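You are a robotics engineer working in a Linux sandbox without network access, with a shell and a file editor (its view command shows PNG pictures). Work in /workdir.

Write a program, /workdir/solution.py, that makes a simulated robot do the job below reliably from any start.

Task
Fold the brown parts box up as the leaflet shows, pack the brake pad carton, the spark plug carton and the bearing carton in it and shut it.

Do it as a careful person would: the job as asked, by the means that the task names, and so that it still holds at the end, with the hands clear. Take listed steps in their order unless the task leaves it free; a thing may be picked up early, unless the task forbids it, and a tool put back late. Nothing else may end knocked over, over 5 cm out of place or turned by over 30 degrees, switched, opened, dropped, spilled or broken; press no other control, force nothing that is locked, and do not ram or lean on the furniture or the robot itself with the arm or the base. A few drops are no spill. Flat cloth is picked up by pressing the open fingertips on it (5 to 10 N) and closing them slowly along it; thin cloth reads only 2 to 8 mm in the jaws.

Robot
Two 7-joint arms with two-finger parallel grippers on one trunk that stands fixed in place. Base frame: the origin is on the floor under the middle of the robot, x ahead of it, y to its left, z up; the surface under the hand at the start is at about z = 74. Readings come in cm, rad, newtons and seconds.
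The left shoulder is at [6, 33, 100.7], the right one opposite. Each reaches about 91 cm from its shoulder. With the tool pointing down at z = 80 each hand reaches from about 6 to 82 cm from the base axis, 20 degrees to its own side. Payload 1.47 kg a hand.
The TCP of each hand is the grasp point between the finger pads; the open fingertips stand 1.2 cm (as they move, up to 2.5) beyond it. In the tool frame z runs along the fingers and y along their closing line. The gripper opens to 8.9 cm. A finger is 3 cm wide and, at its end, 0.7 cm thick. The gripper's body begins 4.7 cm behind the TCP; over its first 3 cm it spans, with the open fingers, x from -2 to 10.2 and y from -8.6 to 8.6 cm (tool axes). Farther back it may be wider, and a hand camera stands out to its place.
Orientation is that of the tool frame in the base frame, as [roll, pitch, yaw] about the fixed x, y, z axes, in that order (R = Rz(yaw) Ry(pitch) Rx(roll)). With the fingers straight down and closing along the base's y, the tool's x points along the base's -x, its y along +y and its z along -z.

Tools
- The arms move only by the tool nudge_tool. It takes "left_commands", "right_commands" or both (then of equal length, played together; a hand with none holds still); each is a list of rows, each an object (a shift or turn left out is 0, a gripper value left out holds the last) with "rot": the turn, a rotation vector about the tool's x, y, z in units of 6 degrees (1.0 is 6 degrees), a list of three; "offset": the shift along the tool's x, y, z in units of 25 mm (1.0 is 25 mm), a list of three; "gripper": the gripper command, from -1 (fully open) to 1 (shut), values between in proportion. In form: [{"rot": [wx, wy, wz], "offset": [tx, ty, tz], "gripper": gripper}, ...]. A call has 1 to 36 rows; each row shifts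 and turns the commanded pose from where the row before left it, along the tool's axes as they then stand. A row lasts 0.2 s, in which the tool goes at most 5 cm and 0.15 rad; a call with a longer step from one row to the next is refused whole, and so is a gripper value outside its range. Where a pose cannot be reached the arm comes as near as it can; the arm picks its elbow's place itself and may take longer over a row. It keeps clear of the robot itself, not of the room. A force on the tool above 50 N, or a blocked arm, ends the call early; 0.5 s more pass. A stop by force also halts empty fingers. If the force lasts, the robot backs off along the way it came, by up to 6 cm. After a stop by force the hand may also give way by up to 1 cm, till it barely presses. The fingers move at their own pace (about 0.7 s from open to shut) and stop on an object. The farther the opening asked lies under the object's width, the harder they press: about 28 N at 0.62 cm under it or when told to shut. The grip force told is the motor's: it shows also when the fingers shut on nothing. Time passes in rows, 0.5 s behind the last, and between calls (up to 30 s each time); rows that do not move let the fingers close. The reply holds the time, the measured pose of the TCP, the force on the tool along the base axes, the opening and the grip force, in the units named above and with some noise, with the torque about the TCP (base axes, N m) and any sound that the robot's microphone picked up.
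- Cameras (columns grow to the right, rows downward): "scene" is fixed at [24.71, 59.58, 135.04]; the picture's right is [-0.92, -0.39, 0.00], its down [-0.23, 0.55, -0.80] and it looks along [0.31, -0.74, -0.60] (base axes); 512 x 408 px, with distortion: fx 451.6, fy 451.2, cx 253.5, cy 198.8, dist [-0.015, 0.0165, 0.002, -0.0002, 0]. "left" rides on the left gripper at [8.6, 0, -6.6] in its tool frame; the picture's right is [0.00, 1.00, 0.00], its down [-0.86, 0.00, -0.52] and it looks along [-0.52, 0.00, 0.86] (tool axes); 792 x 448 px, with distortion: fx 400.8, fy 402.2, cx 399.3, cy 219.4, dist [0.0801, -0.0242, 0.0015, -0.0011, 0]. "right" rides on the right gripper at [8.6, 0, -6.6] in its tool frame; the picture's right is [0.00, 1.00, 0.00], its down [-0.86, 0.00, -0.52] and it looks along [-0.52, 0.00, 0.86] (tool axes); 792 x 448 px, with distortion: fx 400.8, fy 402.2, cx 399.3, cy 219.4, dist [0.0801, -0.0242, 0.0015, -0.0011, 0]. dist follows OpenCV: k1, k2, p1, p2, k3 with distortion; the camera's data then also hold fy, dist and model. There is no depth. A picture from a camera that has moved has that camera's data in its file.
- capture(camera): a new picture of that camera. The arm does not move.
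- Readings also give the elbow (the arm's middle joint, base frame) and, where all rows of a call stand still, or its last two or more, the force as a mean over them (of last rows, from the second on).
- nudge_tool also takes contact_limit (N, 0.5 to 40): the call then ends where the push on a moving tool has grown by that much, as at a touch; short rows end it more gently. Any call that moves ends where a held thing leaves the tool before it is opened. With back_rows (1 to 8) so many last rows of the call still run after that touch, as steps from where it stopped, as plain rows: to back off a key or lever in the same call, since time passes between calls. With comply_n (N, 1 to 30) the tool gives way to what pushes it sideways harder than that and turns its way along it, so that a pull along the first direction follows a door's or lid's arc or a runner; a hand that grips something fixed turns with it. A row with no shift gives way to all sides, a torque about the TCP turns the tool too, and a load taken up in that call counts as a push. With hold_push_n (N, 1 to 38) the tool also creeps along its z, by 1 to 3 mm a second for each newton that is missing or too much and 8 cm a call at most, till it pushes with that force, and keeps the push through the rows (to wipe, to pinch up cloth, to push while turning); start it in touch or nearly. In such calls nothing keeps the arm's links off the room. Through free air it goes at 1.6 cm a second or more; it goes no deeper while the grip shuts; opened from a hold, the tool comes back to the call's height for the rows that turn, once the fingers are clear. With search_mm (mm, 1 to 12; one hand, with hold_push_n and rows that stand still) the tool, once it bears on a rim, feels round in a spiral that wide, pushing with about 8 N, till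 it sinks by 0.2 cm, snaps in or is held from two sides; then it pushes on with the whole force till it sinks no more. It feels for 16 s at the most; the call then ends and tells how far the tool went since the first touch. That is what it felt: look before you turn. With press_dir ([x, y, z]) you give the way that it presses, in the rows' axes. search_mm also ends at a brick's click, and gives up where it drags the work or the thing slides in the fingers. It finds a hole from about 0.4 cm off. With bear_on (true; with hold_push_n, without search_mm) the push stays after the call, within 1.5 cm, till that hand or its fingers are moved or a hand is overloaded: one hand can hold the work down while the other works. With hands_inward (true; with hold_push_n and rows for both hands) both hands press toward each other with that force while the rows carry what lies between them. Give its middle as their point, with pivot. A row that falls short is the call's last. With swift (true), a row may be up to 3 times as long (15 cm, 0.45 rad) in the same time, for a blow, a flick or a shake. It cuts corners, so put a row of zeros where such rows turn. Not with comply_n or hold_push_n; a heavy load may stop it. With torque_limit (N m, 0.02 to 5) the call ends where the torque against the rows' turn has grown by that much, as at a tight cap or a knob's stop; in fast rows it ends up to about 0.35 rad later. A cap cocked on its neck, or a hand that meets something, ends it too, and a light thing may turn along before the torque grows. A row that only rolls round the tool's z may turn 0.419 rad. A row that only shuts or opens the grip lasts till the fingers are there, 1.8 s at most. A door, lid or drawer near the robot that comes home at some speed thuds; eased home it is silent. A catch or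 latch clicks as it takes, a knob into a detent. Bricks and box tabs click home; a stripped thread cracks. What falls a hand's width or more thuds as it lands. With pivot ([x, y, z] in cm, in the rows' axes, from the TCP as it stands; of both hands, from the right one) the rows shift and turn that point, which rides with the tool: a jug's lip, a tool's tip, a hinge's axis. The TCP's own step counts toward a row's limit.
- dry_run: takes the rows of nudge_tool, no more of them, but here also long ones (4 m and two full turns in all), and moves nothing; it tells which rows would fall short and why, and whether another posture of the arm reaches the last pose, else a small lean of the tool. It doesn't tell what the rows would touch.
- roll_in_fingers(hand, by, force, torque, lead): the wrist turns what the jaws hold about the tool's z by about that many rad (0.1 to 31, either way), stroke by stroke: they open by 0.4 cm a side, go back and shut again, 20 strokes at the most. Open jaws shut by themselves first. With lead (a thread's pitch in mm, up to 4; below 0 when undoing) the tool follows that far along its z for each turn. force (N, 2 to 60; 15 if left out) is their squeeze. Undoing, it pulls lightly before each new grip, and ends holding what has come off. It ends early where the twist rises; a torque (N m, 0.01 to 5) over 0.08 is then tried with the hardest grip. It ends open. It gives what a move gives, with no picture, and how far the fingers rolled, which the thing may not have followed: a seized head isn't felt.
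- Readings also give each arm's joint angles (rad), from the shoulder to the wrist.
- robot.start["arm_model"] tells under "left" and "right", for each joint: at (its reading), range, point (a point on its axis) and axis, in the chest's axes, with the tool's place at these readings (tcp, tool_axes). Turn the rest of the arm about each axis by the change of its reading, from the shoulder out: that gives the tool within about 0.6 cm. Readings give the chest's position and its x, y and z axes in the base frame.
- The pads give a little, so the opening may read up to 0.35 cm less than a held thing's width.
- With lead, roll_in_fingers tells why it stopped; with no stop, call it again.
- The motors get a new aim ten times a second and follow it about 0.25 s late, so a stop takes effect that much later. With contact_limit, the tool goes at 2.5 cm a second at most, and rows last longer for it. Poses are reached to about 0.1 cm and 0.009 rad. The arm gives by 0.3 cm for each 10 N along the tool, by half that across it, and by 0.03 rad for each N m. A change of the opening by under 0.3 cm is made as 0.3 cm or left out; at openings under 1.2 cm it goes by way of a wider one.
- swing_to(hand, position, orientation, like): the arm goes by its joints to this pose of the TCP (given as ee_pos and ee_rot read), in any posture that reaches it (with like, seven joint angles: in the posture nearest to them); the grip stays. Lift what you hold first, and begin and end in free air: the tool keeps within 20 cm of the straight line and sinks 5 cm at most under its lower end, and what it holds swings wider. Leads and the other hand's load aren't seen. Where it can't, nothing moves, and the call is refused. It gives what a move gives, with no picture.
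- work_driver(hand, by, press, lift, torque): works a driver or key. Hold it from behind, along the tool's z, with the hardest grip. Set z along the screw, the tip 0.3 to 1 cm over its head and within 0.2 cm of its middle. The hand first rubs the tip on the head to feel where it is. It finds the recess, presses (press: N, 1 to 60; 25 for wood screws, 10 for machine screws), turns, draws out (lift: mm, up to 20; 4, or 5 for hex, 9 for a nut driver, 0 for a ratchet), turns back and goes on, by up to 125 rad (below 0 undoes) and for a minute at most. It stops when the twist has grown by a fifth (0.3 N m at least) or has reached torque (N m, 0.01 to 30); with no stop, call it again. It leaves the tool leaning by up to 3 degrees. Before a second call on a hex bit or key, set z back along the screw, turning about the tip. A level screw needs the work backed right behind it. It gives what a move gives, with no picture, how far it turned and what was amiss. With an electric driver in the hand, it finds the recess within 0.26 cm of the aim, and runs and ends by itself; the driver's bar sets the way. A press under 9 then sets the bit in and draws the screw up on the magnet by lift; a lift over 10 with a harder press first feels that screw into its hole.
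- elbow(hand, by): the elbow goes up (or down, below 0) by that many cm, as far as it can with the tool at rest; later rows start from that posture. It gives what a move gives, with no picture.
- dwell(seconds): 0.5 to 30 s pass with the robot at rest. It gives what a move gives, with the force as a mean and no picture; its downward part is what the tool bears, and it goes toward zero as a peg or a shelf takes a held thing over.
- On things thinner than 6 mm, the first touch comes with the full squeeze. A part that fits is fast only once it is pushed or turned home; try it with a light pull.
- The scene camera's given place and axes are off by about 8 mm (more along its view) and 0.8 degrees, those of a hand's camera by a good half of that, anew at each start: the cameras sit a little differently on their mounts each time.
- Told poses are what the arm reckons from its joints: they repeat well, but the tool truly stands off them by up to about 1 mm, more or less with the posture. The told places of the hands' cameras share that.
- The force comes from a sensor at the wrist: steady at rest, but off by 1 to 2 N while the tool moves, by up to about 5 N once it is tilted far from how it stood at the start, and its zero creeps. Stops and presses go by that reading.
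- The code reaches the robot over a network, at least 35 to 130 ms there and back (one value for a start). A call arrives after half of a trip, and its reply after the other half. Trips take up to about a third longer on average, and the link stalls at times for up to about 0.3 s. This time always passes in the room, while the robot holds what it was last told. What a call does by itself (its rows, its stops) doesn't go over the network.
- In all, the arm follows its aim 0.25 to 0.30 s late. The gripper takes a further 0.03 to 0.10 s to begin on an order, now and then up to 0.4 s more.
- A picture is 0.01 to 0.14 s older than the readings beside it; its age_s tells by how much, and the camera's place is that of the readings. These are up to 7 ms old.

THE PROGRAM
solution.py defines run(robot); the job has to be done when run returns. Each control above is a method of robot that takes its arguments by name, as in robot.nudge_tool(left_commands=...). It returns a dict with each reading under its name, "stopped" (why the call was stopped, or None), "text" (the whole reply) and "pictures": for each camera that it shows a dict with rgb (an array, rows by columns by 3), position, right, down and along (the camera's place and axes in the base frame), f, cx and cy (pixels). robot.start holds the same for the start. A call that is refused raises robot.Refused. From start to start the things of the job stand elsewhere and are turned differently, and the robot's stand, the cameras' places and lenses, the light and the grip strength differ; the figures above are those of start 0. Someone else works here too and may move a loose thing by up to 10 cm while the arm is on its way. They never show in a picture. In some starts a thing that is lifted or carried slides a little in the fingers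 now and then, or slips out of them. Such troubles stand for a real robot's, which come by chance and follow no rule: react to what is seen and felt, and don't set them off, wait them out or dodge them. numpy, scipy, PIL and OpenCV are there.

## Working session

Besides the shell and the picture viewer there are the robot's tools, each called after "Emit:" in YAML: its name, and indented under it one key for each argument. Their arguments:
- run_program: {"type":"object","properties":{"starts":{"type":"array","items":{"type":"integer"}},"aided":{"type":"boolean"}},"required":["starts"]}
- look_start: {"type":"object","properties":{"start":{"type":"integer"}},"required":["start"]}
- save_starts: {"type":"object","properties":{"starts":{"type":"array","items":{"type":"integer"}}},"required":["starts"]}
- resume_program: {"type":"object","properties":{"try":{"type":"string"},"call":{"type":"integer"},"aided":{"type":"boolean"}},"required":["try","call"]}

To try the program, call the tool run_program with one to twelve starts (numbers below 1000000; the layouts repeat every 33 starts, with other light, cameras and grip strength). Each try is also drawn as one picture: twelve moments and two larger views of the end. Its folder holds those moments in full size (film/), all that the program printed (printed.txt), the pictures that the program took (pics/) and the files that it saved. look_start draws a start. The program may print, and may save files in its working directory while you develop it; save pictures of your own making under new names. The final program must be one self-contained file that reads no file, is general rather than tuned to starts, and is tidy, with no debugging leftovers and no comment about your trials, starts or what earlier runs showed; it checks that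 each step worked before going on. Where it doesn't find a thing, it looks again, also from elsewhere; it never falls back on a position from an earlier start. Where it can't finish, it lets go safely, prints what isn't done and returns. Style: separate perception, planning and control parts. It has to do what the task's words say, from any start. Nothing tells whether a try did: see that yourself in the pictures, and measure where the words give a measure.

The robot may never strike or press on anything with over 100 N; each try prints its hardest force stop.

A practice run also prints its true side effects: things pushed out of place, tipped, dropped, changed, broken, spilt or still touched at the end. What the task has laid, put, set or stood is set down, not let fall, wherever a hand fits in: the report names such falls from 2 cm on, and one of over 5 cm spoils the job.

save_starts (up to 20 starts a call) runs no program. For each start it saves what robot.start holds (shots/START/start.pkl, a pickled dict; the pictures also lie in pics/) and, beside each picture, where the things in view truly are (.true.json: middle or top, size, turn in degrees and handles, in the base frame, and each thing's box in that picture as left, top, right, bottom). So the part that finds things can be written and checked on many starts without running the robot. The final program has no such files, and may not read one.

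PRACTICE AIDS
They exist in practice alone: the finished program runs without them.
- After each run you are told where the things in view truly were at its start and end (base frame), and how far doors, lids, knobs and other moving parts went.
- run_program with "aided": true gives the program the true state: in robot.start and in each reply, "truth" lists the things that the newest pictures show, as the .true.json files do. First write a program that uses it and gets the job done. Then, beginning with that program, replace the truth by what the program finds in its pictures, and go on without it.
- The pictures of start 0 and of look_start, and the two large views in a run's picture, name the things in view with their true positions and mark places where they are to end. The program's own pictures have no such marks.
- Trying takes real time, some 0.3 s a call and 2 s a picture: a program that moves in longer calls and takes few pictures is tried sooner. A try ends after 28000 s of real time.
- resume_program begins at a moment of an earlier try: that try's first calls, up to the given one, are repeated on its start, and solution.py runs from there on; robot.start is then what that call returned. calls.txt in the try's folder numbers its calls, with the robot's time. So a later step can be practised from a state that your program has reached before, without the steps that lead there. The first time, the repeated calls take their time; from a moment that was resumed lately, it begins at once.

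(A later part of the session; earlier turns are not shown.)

Emit:
run_program:
  starts: [0]
  aided: true

```text
start 0: the program ran to its end; ended at 21 s after 20 calls; force stops 0; side effects: none; picture: runs/002_start0/film.png
truly, at the start (base frame, cm): brown parts box middle [50.7, -11.0, 74.1], turned -101.0 degrees; brake pad carton middle [45.9, -38.5, 75.3], turned -63.0 degrees; brown parts box inside top [50.9, -11.1, 74.3], turned -101.0 degrees; spark plug carton middle [41.7, 13.1, 75.2], turned 149.0 degrees; bearing carton middle [53.9, 19.7, 75.0], turned -87.0 degrees; brown parts box right side middle [48.6, -22.2, 74.1], turned to 0.0 degrees (shut 90.0, open 0.0); brown parts box right back ear middle [57.7, -23.8, 74.1], turned to 0.0 degrees (shut 90.0, open 0.0); brown parts box right front ear middle [39.2, -20.4, 74.1], turned to -0.0 degrees (shut 90.0, open 0.0); brown parts box right lid wing middle [66.9, -24.6, 74.1], turned to 0.0 degrees (shut 90.0, open 0.0); brown parts box back wall middle [59.9, -12.8, 74.1], turned to -0.0 degrees (shut 90.0, open 0.0); brown parts box left front ear middle [43.4, 1.8, 74.1], turned to -0.0 degrees (shut 90.0, open 0.0); brown parts box front wall middle [41.5, -9.3, 74.1], turned to -0.0 degrees (shut 90.0, open 0.0); brown parts box left side middle [52.8, 0.1, 74.1], turned to 0.0 degrees (shut 90.0, open 0.0); brown parts box wall top middle [39.1, -8.9, 74.1], turned to -0.0 degrees (shut 90.0, open 0.0); brown parts box inner wall middle [36.7, -8.4, 74.1], turned to 0.0 degrees (shut 90.0, open 0.0); brown parts box lid middle [68.5, -14.4, 74.1], turned to 0.0 degrees (shut 90.0, open 0.0)
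truly, at the end (base frame, cm): brown parts box middle [50.7, -11.0, 74.1], turned -101.0 degrees; brake pad carton middle [45.9, -38.5, 75.3], turned -63.0 degrees; brown parts box inside top [50.9, -11.1, 74.3], turned -101.0 degrees; spark plug carton middle [41.7, 13.1, 75.2], turned 149.0 degrees; bearing carton middle [53.9, 19.7, 75.0], turned -87.0 degrees; brown parts box front wall middle [41.5, -9.3, 74.1], turned to -0.0 degrees (shut 90.0, open 0.0); brown parts box wall top middle [39.1, -8.9, 74.1], turned to -0.0 degrees (shut 90.0, open 0.0); brown parts box inner wall middle [36.7, -8.4, 74.1], turned to 0.0 degrees (shut 90.0, open 0.0); brown parts box right front ear middle [39.2, -20.4, 74.1], turned to -0.0 degrees (shut 90.0, open 0.0); brown parts box right side middle [48.6, -22.2, 74.1], turned to 0.0 degrees (shut 90.0, open 0.0); brown parts box left front ear middle [43.4, 1.8, 74.1], turned to -0.0 degrees (shut 90.0, open 0.0); brown parts box left side middle [52.8, 0.1, 74.1], turned to 0.0 degrees (shut 90.0, open 0.0); brown parts box back wall middle [59.9, -12.8, 74.1], turned to -0.0 degrees (shut 90.0, open 0.0); brown parts box right back ear middle [57.7, -23.8, 74.1], turned to 0.0 degrees (shut 90.0, open 0.0); brown parts box left back ear middle [61.9, -1.7, 74.1], turned to 0.0 degrees (shut 90.0, open 0.0); brown parts box lid middle [68.5, -14.4, 74.1], turned to 0.0 degrees (shut 90.0, open 0.0)
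truly, parts that move: brown parts box right side turns from 90 (shut) to 0 (open) degrees: 0 at the start, 0 to 0 on the way, 0 at the end; brown parts box right back ear turns from 90 (shut) to 0 (open) degrees: 0 at the start, 0 to 0 on the way, 0 at the end; brown parts box right front ear turns from 90 (shut) to 0 (open) degrees: -0 at the start, -0 to -0 on the way, -0 at the end; brown parts box right lid wing turns from 90 (shut) to 0 (open) degrees: 0 at the start, 0 to 0 on the way, 0 at the end; brown parts box back wall turns from 90 (shut) to 0 (open) degrees: -0 at the start, -0 to -0 on the way, -0 at the end; brown parts box left front ear turns from 90 (shut) to 0 (open) degrees: -0 at the start, -0 to -0 on the way, -0 at the end; brown parts box front wall turns from 90 (shut) to 0 (open) degrees: -0 at the start, -0 to -0 on the way, -0 at the end; brown parts box left side turns from 90 (shut) to 0 (open) degrees: 0 at the start, 0 to 0 on the way, 0 at the end
.02, -0.01]
left_opening: 8.88
left_grasp_force: 0.0
left_joint angles: [0.463, -0.333, -0.442, 2.135, -0.145, 1.314, -3.061]
left_elbow: [2.39, 37.31, 129.9]
right_ee_pos: [54.95, -10.93, 99.9]
right_ee_rot: [-3.136, 0.522, 2.951]
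right_ft_force: [-0.8, 0.7, 0.7]
right_torque: [-0.08, -0.08, -0.04]
right_opening: 8.88
right_grasp_force: 0.0
right_joint angles: [1.377, -0.063, -0.841, 2.14, -0.599, 0.726, -2.033]
right_elbow: [10.2, -32.1, 130.2]
right joints allow a turn about the tool's z of: [5.061, -1.047]
chest position: [-0.01, -0.01, 100.72]
chest axes: [[1.0, 0.0001, 0.0001], [-0.0001, 1.0, 0.0001], [-0.0001, -0.0001, 1.0]]
taken
dict_keys(['stopped', 'text', 'taken', 'truth', 'pictures'])
None [66.02, -21.92, 98.0]
None [66.01, -22.14, 88.01]
None [65.97, -11.93, 97.98]
None [66.04, -11.98, 88.0]
None [66.02, -2.07, 98.0]
None [66.02, -1.94, 88.04]
t: 18.1
left_ee_pos: [45.05, 34.98, 103.99]
left_ee_rot: [3.142, 0.0, -3.141]
left_ft_force: [-0.1, -0.1, 0.5]
left_torque: [0.01, -0.01, 0.0]
left_opening: 8.88
left_grasp_force: 0.0
left_joint angles: [0.463, -0.333, -0.442, 2.133, -0.145, 1.314, -3.061]
left_elbow: [2.39, 37.31, 129.9]
right_ee_pos: [55.28, -10.79, 107.12]
right_ee_rot: [3.134, -0.487, 2.96]
right_ft_force: [0.9, -1.0, -0.2]
right_torque: [0.13, 0.15, -0.05]
right_opening: 8.88
right_grasp_force: 0.0
right_joint angles: [0.319, 0.915, -0.119, 0.361, 0.382, 2.288, -2.541]
right_elbow: [31.19, -25.3, 114.5]
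right hand out of reach, approached as far as the arm can: row 9 (row 9: the arm is stretched; short by 0.9 cm and 0.035 rad)
right joints allow a turn about the tool's z of: [5.585, -0.524]
chest position: [-0.01, -0.0, 100.72]
chest axes: [[1.0, 0.0, 0.0], [0.0, 1.0, 0.0], [0.0, 0.0, 1.0]]
t: 20.5
left_ee_pos: [45.06, 34.97, 103.98]
left_ee_rot: [3.142, 0.0, -3.141]
left_ft_force: [-0.2, 0.1, 0.2]
left_torque: [-0.02, -0.03, 0.0]
left_opening: 8.88
left_grasp_force: 0.1
left_joint angles: [0.463, -0.333, -0.442, 2.133, -0.145, 1.314, -3.061]
left_elbow: [2.39, 37.31, 129.9]
right_ee_pos: [44.95, -11.05, 92.0]
right_ee_rot: [-3.133, -0.522, 2.946]
right_ft_force: [0.9, -1.1, -0.2]
right_torque: [0.14, 0.12, -0.08]
right_opening: 8.88
right_grasp_force: 0.0
right_joint angles: [0.52, 0.328, -0.171, 1.758, 0.307, 1.527, -2.69]
right_elbow: [18.91, -26.6, 126.81]
right joints allow a turn about the tool's z of: [6.283, -0.349]
chest position: [-0.01, -0.0, 100.72]
chest axes: [[1.0, 0.0, -0.0001], [0.0, 1.0, 0.0], [0.0001, 0.0, 1.0]]
```

```bash
cd /workdir; ls runs/002_start0 runs/002_start0/pics; cat runs/002_start0/calls.txt; head -50 runs/002_start0/printed.txt
```

```text
runs/002_start0:
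calls.txt
film
film.png
pics
printed.txt
solution.py

runs/002_start0/pics:
000_left.json
000_left.png
000_right.json
000_right.png
000_scene.json
000_scene.png
003_right.json
003_right.png
006_right.json
006_right.png
008_right.json
008_right.png
010_right.json
010_right.png
012_right.json
012_right.png
015_right.json
015_right.png
017_right.json
017_right.png
019_right.json
019_right.png
022_right.json
022_right.png
023_scene.json
023_scene.png
1 2.5 s nudge_tool
2 4.9 s nudge_tool
3 5.0 s capture
4 7.1 s nudge_tool
5 7.2 s capture
6 8.6 s nudge_tool
7 8.7 s capture
8 10.3 s nudge_tool
9 10.4 s capture
10 11.9 s nudge_tool
11 12.0 s capture
12 13.6 s nudge_tool
13 13.7 s capture
14 15.2 s nudge_tool
15 15.3 s capture
16 18.1 s nudge_tool
17 18.2 s capture
18 20.5 s nudge_tool
19 20.6 s capture
20 20.6 s capture
dict_keys(['stopped', 'text', 't', 'left_ee_pos', 'left_ee_rot', 'left_ft_force', 'left_torque', 'left_opening', 'left_grasp_force', 'left_joint angles', 'left_elbow', 'right_ee_pos', 'right_ee_rot', 'right_ft_force', 'right_torque', 'right_opening', 'right_grasp_force', 'right_joint angles', 'right_elbow', 'chest position', 'chest axes', 'truth', 'pictures', 'arm_model'])
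[{"name": "brown parts box", "centre": [50.7, -11.0, 74.1], "size": [18.3, 14.3, 0.3], "yaw": -101.0, "tilt": 0, "foot_top_z": [74.0, 74.3]}, {"name": "brake pad carton", "centre": [45.9, -38.5, 75.3], "size": [8.5, 5.2, 2.6], "yaw": -63.0, "tilt": 0, "foot_top_z": [74.0, 76.6]}, {"name": "brown parts box inside", "top": [50.9, -11.1, 74.3], "size": [15.6, 10.6], "yaw": -101.0}, {"name": "spark plug carton", "centre": [41.7, 13.1, 75.2], "size": [8.8, 2.4, 2.4], "yaw": 149.0, "tilt": 0, "foot_top_z": [74.0, 76.4]}, {"name": "bearing carton", "centre": [53.9, 19.7, 75.0], "size": [4.8, 4.8, 2.0
t: 2.5
left_ee_pos: [45.05, 35.01, 103.99]
left_ee_rot: [-3.14, 0.0, 3.14]
left_ft_force: [0.1, -0.1, 0.4]
left_torque: [0.01, 0.01, 0.0]
left_opening: 8.88
left_grasp_force: 0.2
left_joint angles: [0.464, -0.333, -0.445, 2.133, -0.145, 1.314, -3.065]
left_elbow: [2.39, 37.31, 129.9]
right_ee_pos: [45.03, -35.13, 103.98]
right_ee_rot: [3.138, 0.002, 3.14]
right_ft_force: [0.3, -0.4, -0.1]
right_torque: [0.06, 0.05, 0.0]
right_opening: 8.88
right_grasp_force: 0.0
right_joint angles: [1.216, -0.651, -0.97, 2.107, -0.525, 1.457, -2.719]
right_elbow: [4.7, -48.92, 125.8]
left joints allow a turn about the tool's z of: [0.0, -6.283]
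right joints allow a turn about the tool's z of: [6.283, -0.873]
chest position: [-0.01, -0.0, 100.72]
chest axes: [[1.0, 0.0, 0.0], [0.0, 1.0, 0.0], [0.0, 0.0, 1.0]]
dict_keys(['stopped', 'text', 't', 'left_ee_pos', 'left_ee_rot', 'left_ft_force', 'left_torque', 'left_opening', 'left_grasp_force', 'left_joint angles', 'left_elbow', 'right_ee_pos', 'right_ee_rot', 'right_ft_force', 'right_torque', 'right_opening', 'right_grasp_force', 'right_joint angles', 'right_elbow', "left joints allow a turn about the tool's z of", "right joints allow a turn about the tool's z of", 'chest position', 'chest axes', 'truth', 'pictures']) dict_keys([])
t: 4.9
left_ee_pos: [45.04, 34.96, 103.99]
left_ee_rot: [3.142, 0.0, -3.141]
left_ft_force: [0.1, -0.1, 0.4]
left_torque: [0.0, 0.02, -0.01]
left_opening: 8.88
left_grasp_force: 0.0
left_joint angles: [0.463, -0.333, -0.442, 2.135, -0.145, 1.314, -3.061]
left_elbow: [2.39, 37.31, 129.9]
right_ee_pos: [54.95, -10.93, 99.9]
right_ee_rot: [-3.136, 0.522, 2.951]
right_ft_force: [-0.8, 0.7, 0.7]
right_torque: [-0.08, -0.08, -0.04]
right_opening: 8.88
right_grasp_force: 0.0
right_joint angles: [1.377, -0.063, -0.841, 2.14, -0.599, 0.726, -2.033]
right_elbow: [10.2, -32.1, 130.2]
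right joints allow a turn about the tool's z of: [5.061, -1.047]
chest position: [-0.01, -0.01, 100.72]
chest axes: [[1.0, 0.0001, 0.0001], [-0.0001, 1.0, 0.0001], [-0.0001, -0.0001, 1.0]]
taken
dict_keys(['stopped', 'text', 'taken', 'truth', 'pictures'])
None [66.02, -21.92, 98.0]
None [66.01, -22.14, 88.01]
None [65.97, -11.93, 97.98]
None [66.04, -11.98, 88.0]
```

View /workdir/runs/002_start0/film.png

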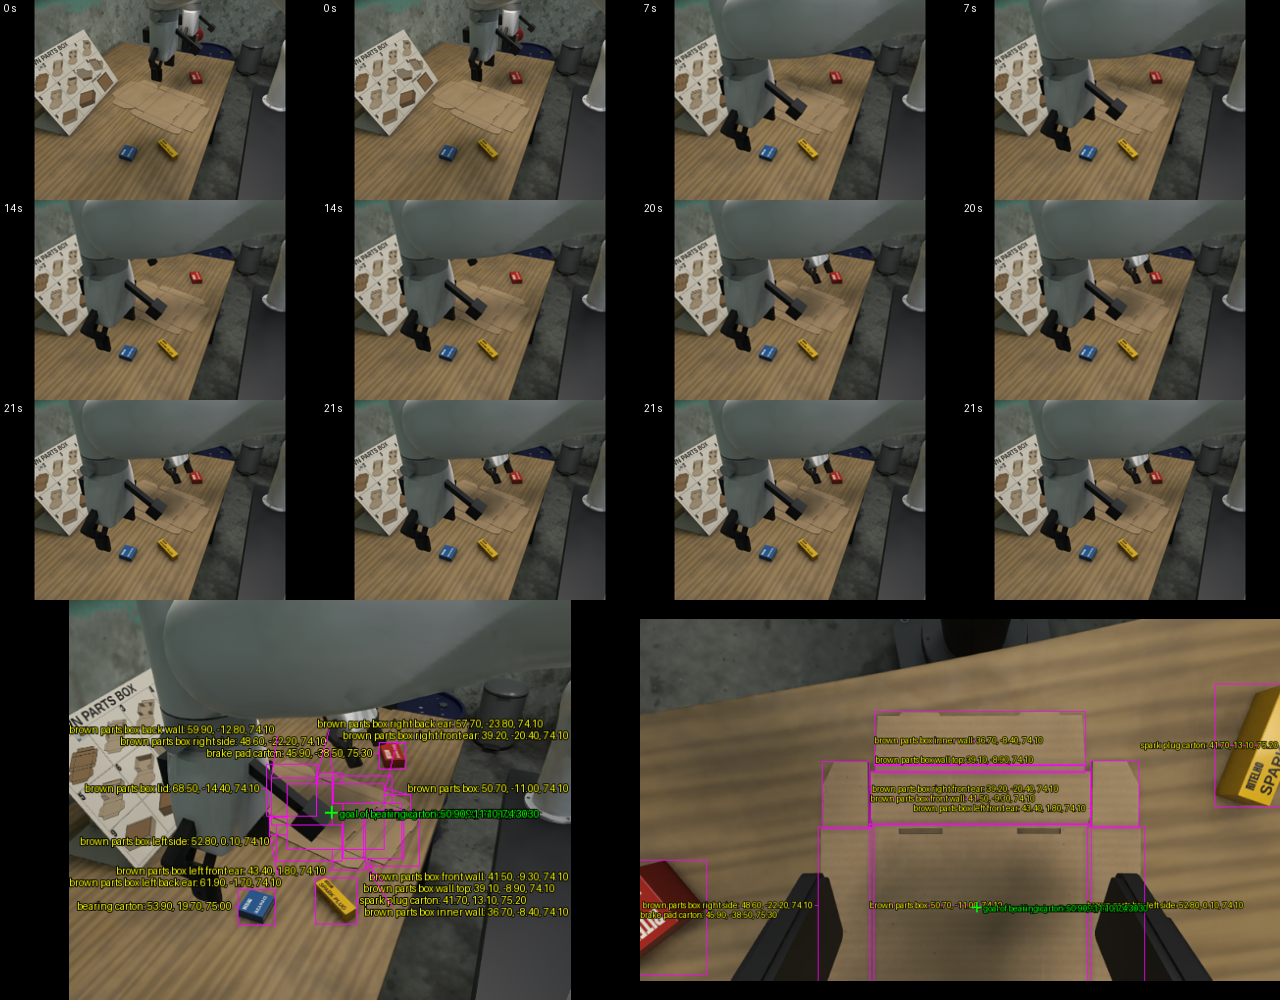

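```bash
cd /workdir; python3 -c "
from PIL import Image
import glob
fs=['006','008','010','012','015','017']
W=Image.new('RGB',(792*2,448*3))
for i,f in enumerate(fs): W.paste(Image.open(f'runs/002_start0/pics/{f}_right.png').rotate(180),(792*(i%2),448*(i//2)))
W.save('/tmp/m.png')
"
```

```text
(no output)
```

View /tmp/m.png

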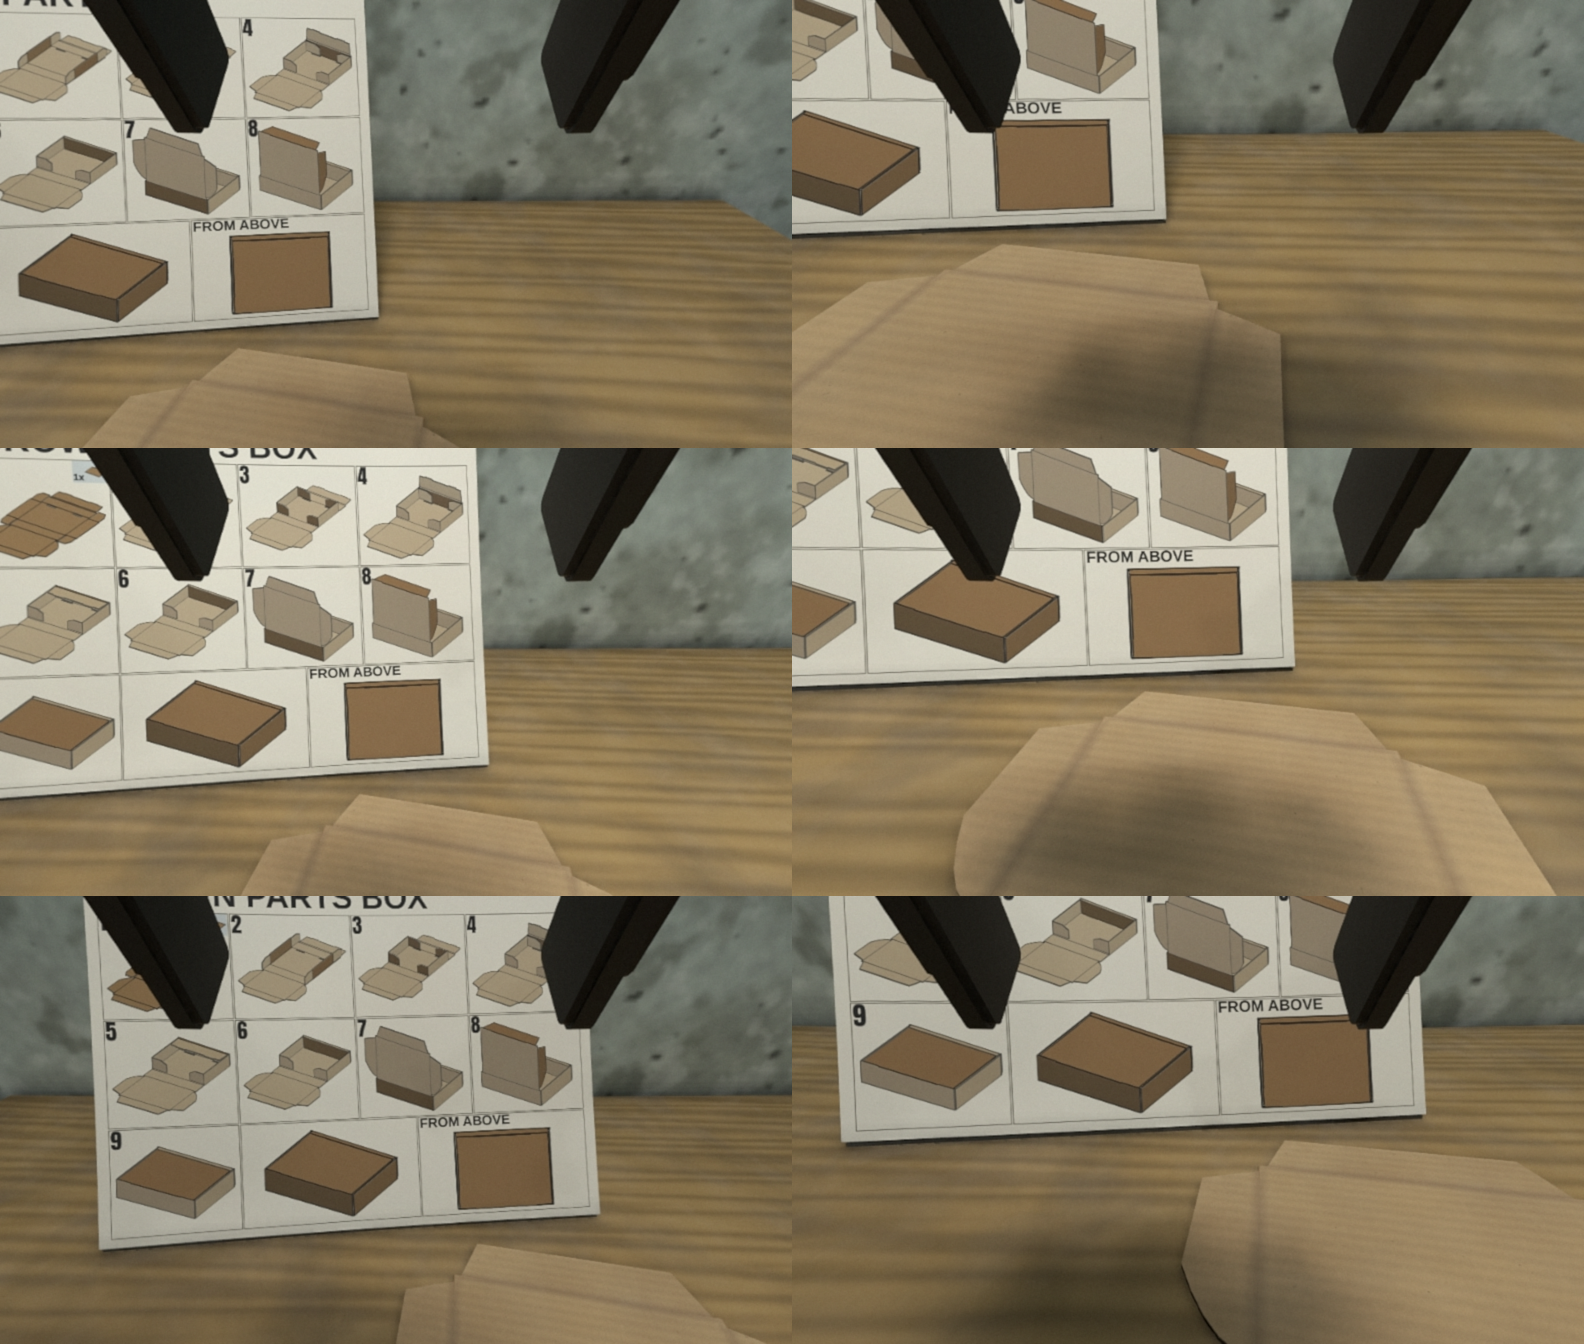

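```bash
cd /workdir; python3 -c "
from PIL import Image
a=Image.open('runs/002_start0/pics/022_right.png').rotate(180).resize((1584,896),Image.LANCZOS); a.save('/tmp/a.png')
a=Image.open('runs/002_start0/pics/019_right.png').rotate(180).resize((1584,896),Image.LANCZOS); a.save('/tmp/b.png')
a=Image.open('runs/002_start0/pics/015_right.png').rotate(180).crop((80,0,600,340)).resize((1560,1020),Image.LANCZOS); a.save('/tmp/c.png')
"
```

```text
(no output)
```

View /tmp/a.png

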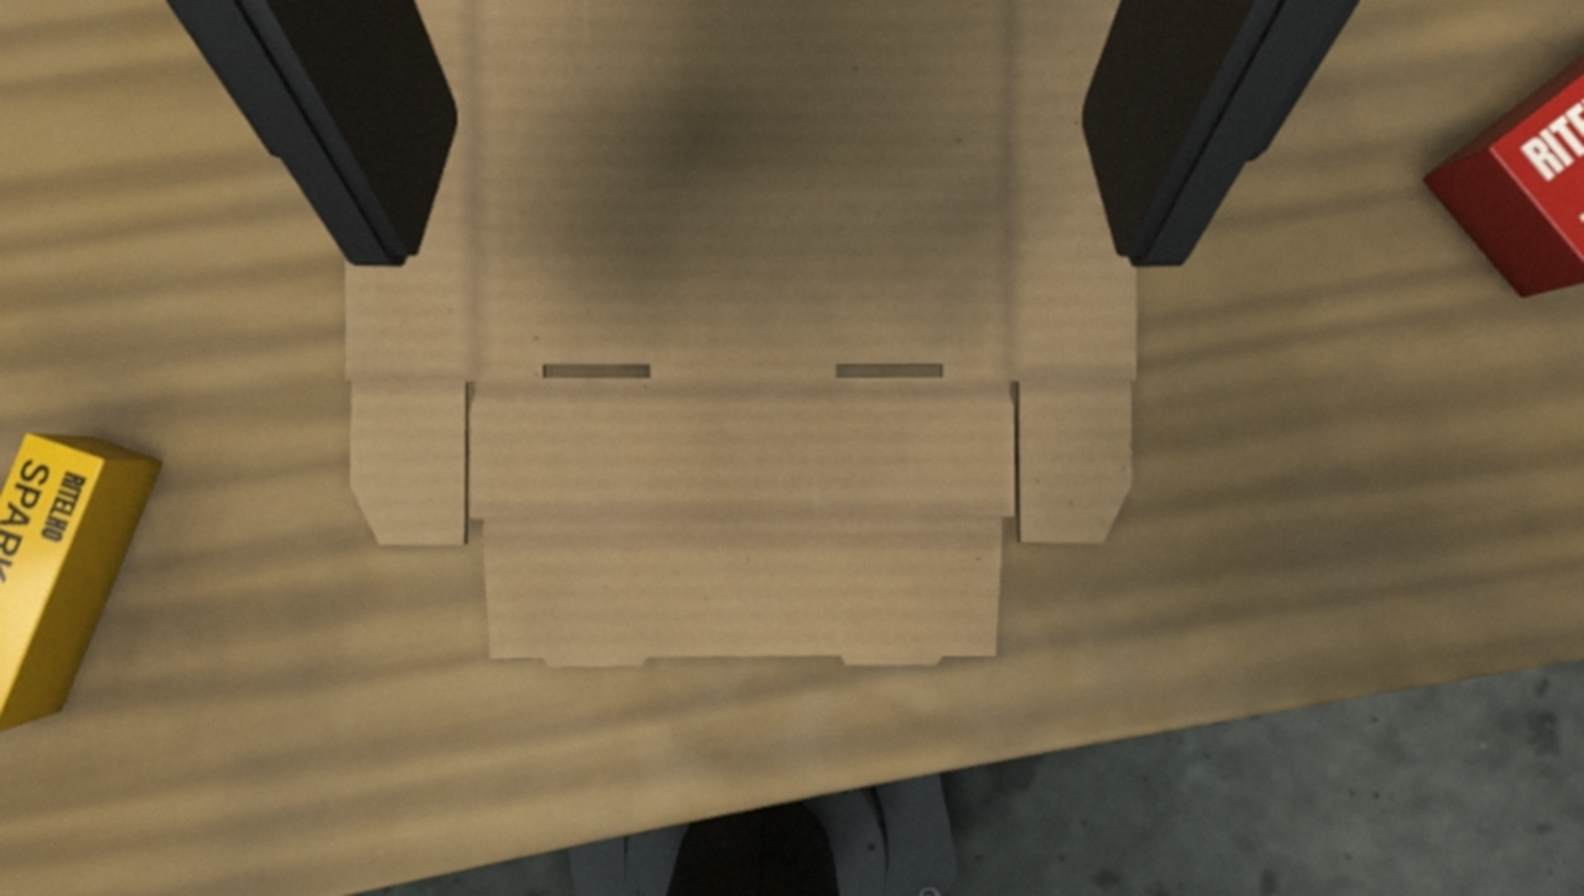

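View /tmp/b.png

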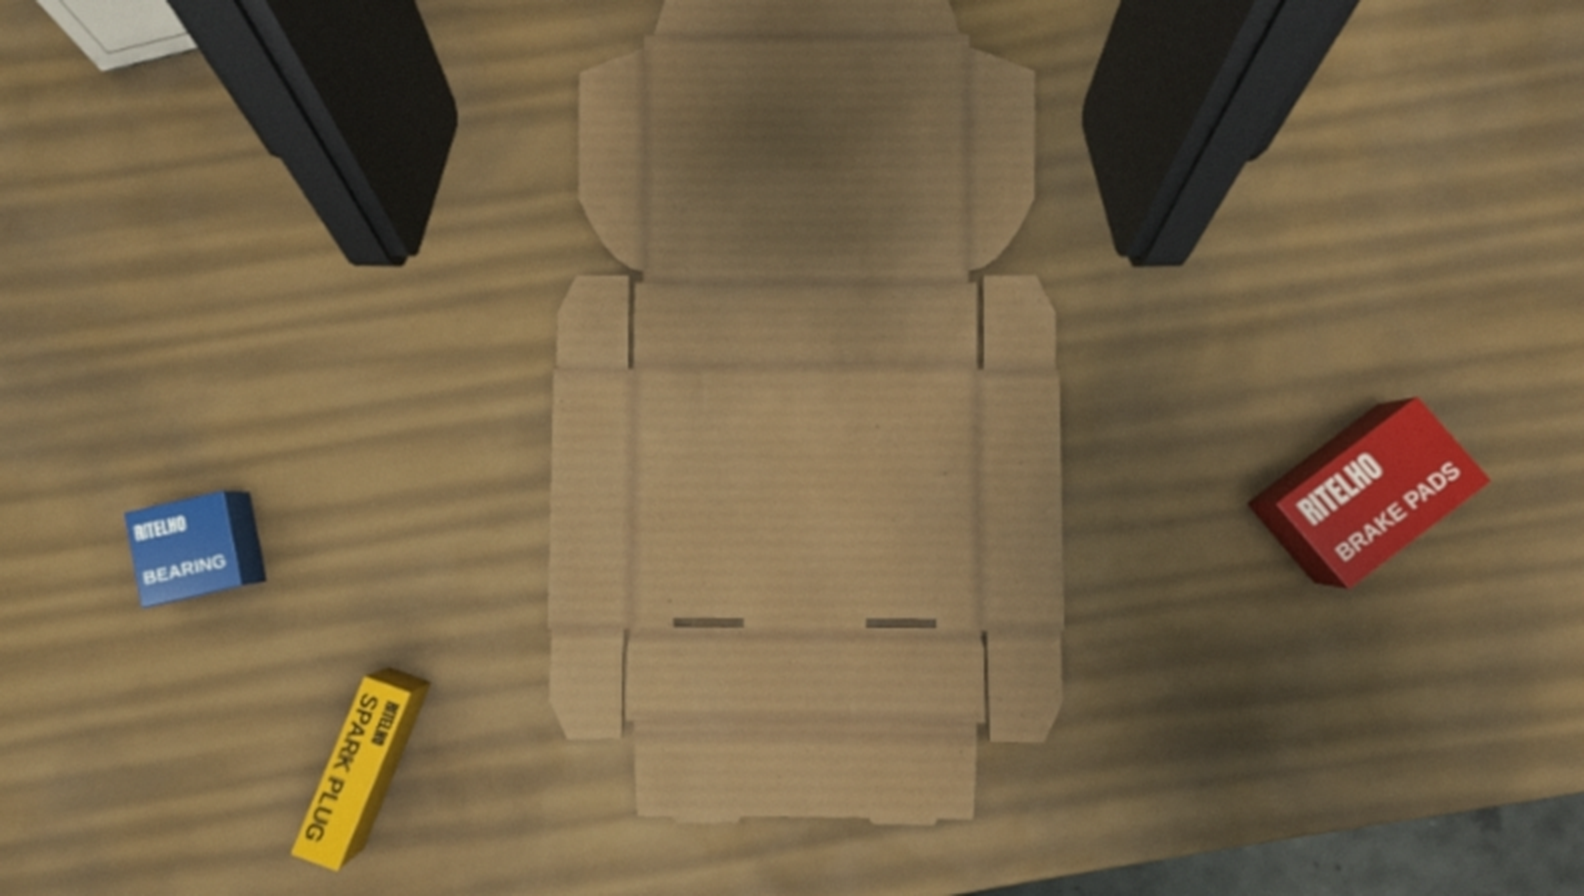

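```bash
cd /workdir; cat > dev/vis.py <<'E'
import numpy as np, cv2, json
def load(path):
    c=json.load(open(path.replace('.png','.json'))); c['rgb']=cv2.imread(path)[:,:,::-1].copy(); return c
def project(c,P):
    P=np.asarray(P,float)-np.array(c['position'])
    z=P@np.array(c['along']); x=P@np.array(c['right'])/z; y=P@np.array(c['down'])/z
    k1,k2,p1,p2,k3=c['dist']; r2=x*x+y*y; k=1+k1*r2+k2*r2*r2+k3*r2**3
    u=x*k+2*p1*x*y+p2*(r2+2*x*x); v=y*k+p1*(r2+2*y*y)+2*p2*x*y
    bad=(z<=0)|(r2>2.0)
    return np.stack([np.where(bad,-1e4,c['f']*u+c['cx']),np.where(bad,-1e4,c['fy']*v+c['cy'])],-1)
def rect(c,o,yaw,xr,yr,z,s=40):
    X,Y=np.meshgrid(np.arange(xr[1],xr[0],-1/s),np.arange(yr[1],yr[0],-1/s),indexing='ij')
    a=np.radians(yaw)
    P=np.stack([o[0]+X*np.cos(a)-Y*np.sin(a),o[1]+X*np.sin(a)+Y*np.cos(a),np.full_like(X,z)],-1)
    uv=project(c,P).astype(np.float32)
    return cv2.remap(c['rgb'],uv[...,0],uv[...,1],cv2.INTER_CUBIC)
def grid(im,xr,yr,s):
    im=im.copy()
    for x in range(int(np.ceil(xr[0])),int(xr[1])+1):
        r=int(round((xr[1]-x)*s)); 
        for y in range(int(np.ceil(yr[0])),int(yr[1])+1):
            cc=int(round((yr[1]-y)*s)); cv2.circle(im,(cc,r),1,(0,0,255),-1)
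        cv2.putText(im,str(x),(0,r+4),0,0.4,(255,255,255),1)
    for y in range(int(np.ceil(yr[0])),int(yr[1])+1):
        cv2.putText(im,str(y),(int((yr[1]-y)*s)-5,12),0,0.4,(255,255,255),1)
    return im
E
cat > /tmp/t.py <<'E'
import sys; sys.path.insert(0,'/workdir/dev')
from vis import *
c=load('runs/002_start0/pics/022_right.png')
xr=(-18,0);yr=(-15,15);s=60
cv2.imwrite('/tmp/a.png',grid(rect(c,(50.7,-11),-10.6,xr,yr,74.3,s),xr,yr,s)[:,:,::-1])
c=load('runs/002_start0/pics/019_right.png')
xr=(-18,31);yr=(-15,15);s=36
cv2.imwrite('/tmp/b.png',grid(rect(c,(50.7,-11),-10.6,xr,yr,74.3,s),xr,yr,s)[:,:,::-1])
for s in (0,3,6,12):
  d={}
  for c in ['scene','left','right']:
    for t in json.load(open(f'shots/{s}/pics/000_{c}.true.json'))['things']: d[t['name']]=t
  o=np.array(d['brown parts box']['centre'])
  v=np.array(d['brown parts box left side']['pivot'])-np.array(d['brown parts box right side']['pivot']); a=np.arctan2(v[1],v[0])-np.pi/2
  R=np.array([[np.cos(a),-np.sin(a),0],[np.sin(a),np.cos(a),0],[0,0,1]])
  print(s,np.degrees(a))
  for n,t in sorted(d.items()):
    if 'pivot' in t: print('  ',n[16:],'c',np.round((t['centre']-o)@R,2),'p',np.round((t['pivot']-o)@R,2),'ax',np.round(t['axis']@R,1),'h',[np.round((h-o)@R,1) for h in t.get('handles',[])],t['shut_open'])
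E
python3 /tmp/t.py
```

```text
0 -10.696510735778109
   back wall c [ 9.37 -0.06  0.  ] p [ 7.14 -0.08  0.  ] ax [ 0. -1.  0.] h [] [90.0, 0.0]
   front wall c [-9.36 -0.04  0.  ] p [-7.12 -0.02  0.  ] ax [-0.  1.  0.] h [] [90.0, 0.0]
   inner wall c [-14.24  -0.04   0.  ] p [-12.1   -0.05   0.  ] ax [-0.  1.  0.] h [array([-15.6,  -0.1,   0. ])] [90.0, 0.0]
   left front ear c [-9.55 11.22  0.  ] p [-6.82 11.33  0.  ] ax [-0.  1.  0.] h [array([-11.6,  10.3,   0. ])] [90.0, 0.0]
   left side c [ 0.  11.3  0. ] p [-0.    9.16  0.  ] ax [1. 0. 0.] h [] [90.0, 0.0]
   lid c [18.12 -0.04  0.  ] p [11.51 -0.06  0.  ] ax [ 0. -1.  0.] h [] [90.0, 0.0]
   right back ear c [  9.25 -11.28   0.  ] p [  6.84 -11.43   0.  ] ax [ 0. -1.  0.] h [array([ 11.1, -10.9,   0. ])] [90.0, 0.0]
   right front ear c [ -9.56 -11.37   0.  ] p [ -6.79 -11.46   0.  ] ax [-0.  1.  0.] h [array([-11.6, -10.9,   0. ])] [90.0, 0.0]
   right lid wing c [ 18.44 -10.36   0.  ] p [18.13 -8.69  0.  ] ax [-1. -0.  0.] h [array([ 19.4, -11.4,   0. ])] [90.0, 0.0]
   right side c [  0.02 -11.4    0.  ] p [-0.   -9.16  0.  ] ax [-1. -0.  0.] h [] [90.0, 0.0]
   wall top c [-11.79  -0.09   0.  ] p [-11.49  -0.03   0.  ] ax [-0.  1.  0.] h [] [90.0, 0.0]
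3 15.859366266605688
   back wall c [ 9.34 -0.05  0.  ] p [ 7.16 -0.06  0.  ] ax [-0. -1.  0.] h [] [90.0, 0.0]
   front wall c [-9.37 -0.04  0.  ] p [-7.18 -0.04  0.  ] ax [0. 1. 0.] h [] [90.0, 0.0]
   inner wall c [-1.424e+01 -1.000e-02  0.000e+00] p [-12.16   0.02   0.  ] ax [0. 1. 0.] h [array([-15.6,  -0. ,   0. ])] [90.0, 0.0]
   left back ear c [ 9.34 11.28  0.  ] p [ 6.86 11.36  0.  ] ax [-0. -1.  0.] h [array([11.1, 10.4,  0. ])] [90.0, 0.0]
   left front ear c [-9.47 11.32  0.  ] p [-6.75 11.38  0.  ] ax [0. 1. 0.] h [array([-11.6,  10.4,   0. ])] [90.0, 0.0]
   left side c [-0.   11.33  0.  ] p [0.   9.15 0.  ] ax [ 1. -0.  0.] h [] [90.0, 0.0]
   right back ear c [  9.25 -11.36   0.  ] p [  6.84 -11.4    0.  ] ax [-0. -1.  0.] h [array([ 11. , -10.9,   0. ])] [90.0, 0.0]
   right front ear c [ -9.56 -11.32   0.  ] p [ -6.86 -11.36   0.  ] ax [0. 1. 0.] h [array([-11.6, -10.9,   0. ])] [90.0, 0.0]
   right lid wing c [ 18.35 -10.41   0.  ] p [18.09 -8.78  0.  ] ax [-1.  0.  0.] h [array([ 19.3, -11.4,   0. ])] [90.0, 0.0]
   right side c [  0.   -11.33   0.  ] p [ 0.   -9.15  0.  ] ax [-1.  0.  0.] h [] [90.0, 0.0]
   wall top c [-11.84   0.04   0.  ] p [-11.43   0.02   0.  ] ax [0. 1. 0.] h [] [90.0, 0.0]
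6 12.665063765042362
   back wall c [ 9.32 -0.04  0.  ] p [7.18 0.03 0.  ] ax [-0. -1.  0.] h [] [90.0, 0.0]
   front wall c [-9.32  0.04  0.  ] p [-7.16  0.07  0.  ] ax [0. 1. 0.] h [] [90.0, 0.0]
   left back ear c [ 9.29 11.24  0.  ] p [ 6.86 11.37  0.  ] ax [-0. -1.  0.] h [array([11.2, 10.4,  0. ])] [90.0, 0.0]
   left lid wing c [18.51 10.29  0.  ] p [18.13  8.63  0.  ] ax [ 1. -0.  0.] h [array([19.5, 11.4,  0. ])] [90.0, 0.0]
   left side c [ 0.09 11.36  0.  ] p [0.   9.12 0.  ] ax [ 1. -0.  0.] h [] [90.0, 0.0]
   lid c [18.15  0.02  0.  ] p [11.48 -0.02  0.  ] ax [-0. -1.  0.] h [] [90.0, 0.0]
   lid flap c [ 2.654e+01 -2.000e-02  0.000e+00] p [24.8  -0.04  0.  ] ax [-0. -1.  0.] h [array([27.5, -0. ,  0. ])] [90.0, 0.0]
   right back ear c [  9.25 -11.3    0.  ] p [  6.87 -11.38   0.  ] ax [-0. -1.  0.] h [array([ 11.1, -10.9,   0. ])] [90.0, 0.0]
   right front ear c [ -9.51 -11.29   0.  ] p [ -6.76 -11.39   0.  ] ax [0. 1. 0.] h [array([-11.6, -10.8,   0. ])] [90.0, 0.0]
   right lid wing c [ 18.37 -10.38   0.  ] p [18.14 -8.69  0.  ] ax [-1.  0.  0.] h [array([ 19.4, -11.4,   0. ])] [90.0, 0.0]
   right side c [  0.03 -11.28   0.  ] p [-0.   -9.12  0.  ] ax [-1.  0.  0.] h [] [90.0, 0.0]
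12 -2.5031397795848975
   back wall c [9.31 0.01 0.  ] p [7.21 0.01 0.  ] ax [ 0. -1.  0.] h [] [90.0, 0.0]
   front wall c [-9.31 -0.01  0.  ] p [-7.11 -0.01  0.  ] ax [-0.  1.  0.] h [] [90.0, 0.0]
   inner wall c [-14.21  -0.02   0.  ] p [-12.11  -0.03   0.  ] ax [-0.  1.  0.] h [array([-15.5,  -0.1,   0. ])] [90.0, 0.0]
   left back ear c [ 9.31 11.32  0.  ] p [ 6.81 11.41  0.  ] ax [ 0. -1.  0.] h [array([11.1, 10.4,  0. ])] [90.0, 0.0]
   left front ear c [-9.5 11.3  0. ] p [-6.8  11.31  0.  ] ax [-0.  1.  0.] h [array([-11.6,  10.4,   0. ])] [90.0, 0.0]
   left side c [1.000e-02 1.131e+01 0.000e+00] p [0.   9.11 0.  ] ax [1. 0. 0.] h [] [90.0, 0.0]
   right back ear c [  9.3 -11.3   0. ] p [  6.9  -11.41   0.  ] ax [ 0. -1.  0.] h [array([ 11.1, -10.8,   0. ])] [90.0, 0.0]
   right front ear c [ -9.51 -11.33   0.  ] p [ -6.81 -11.41   0.  ] ax [-0.  1.  0.] h [array([-11.5, -10.9,   0. ])] [90.0, 0.0]
   right lid wing c [ 18.47 -10.3    0.  ] p [18.2  -8.71  0.  ] ax [-1. -0.  0.] h [array([ 19.4, -11.4,   0. ])] [90.0, 0.0]
   right side c [  0.09 -11.31   0.  ] p [ 0.   -9.21  0.  ] ax [-1. -0.  0.] h [] [90.0, 0.0]
   wall top c [-11.81  -0.02   0.  ] p [-11.41   0.     0.  ] ax [-0.  1.  0.] h [] [90.0, 0.0]
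```

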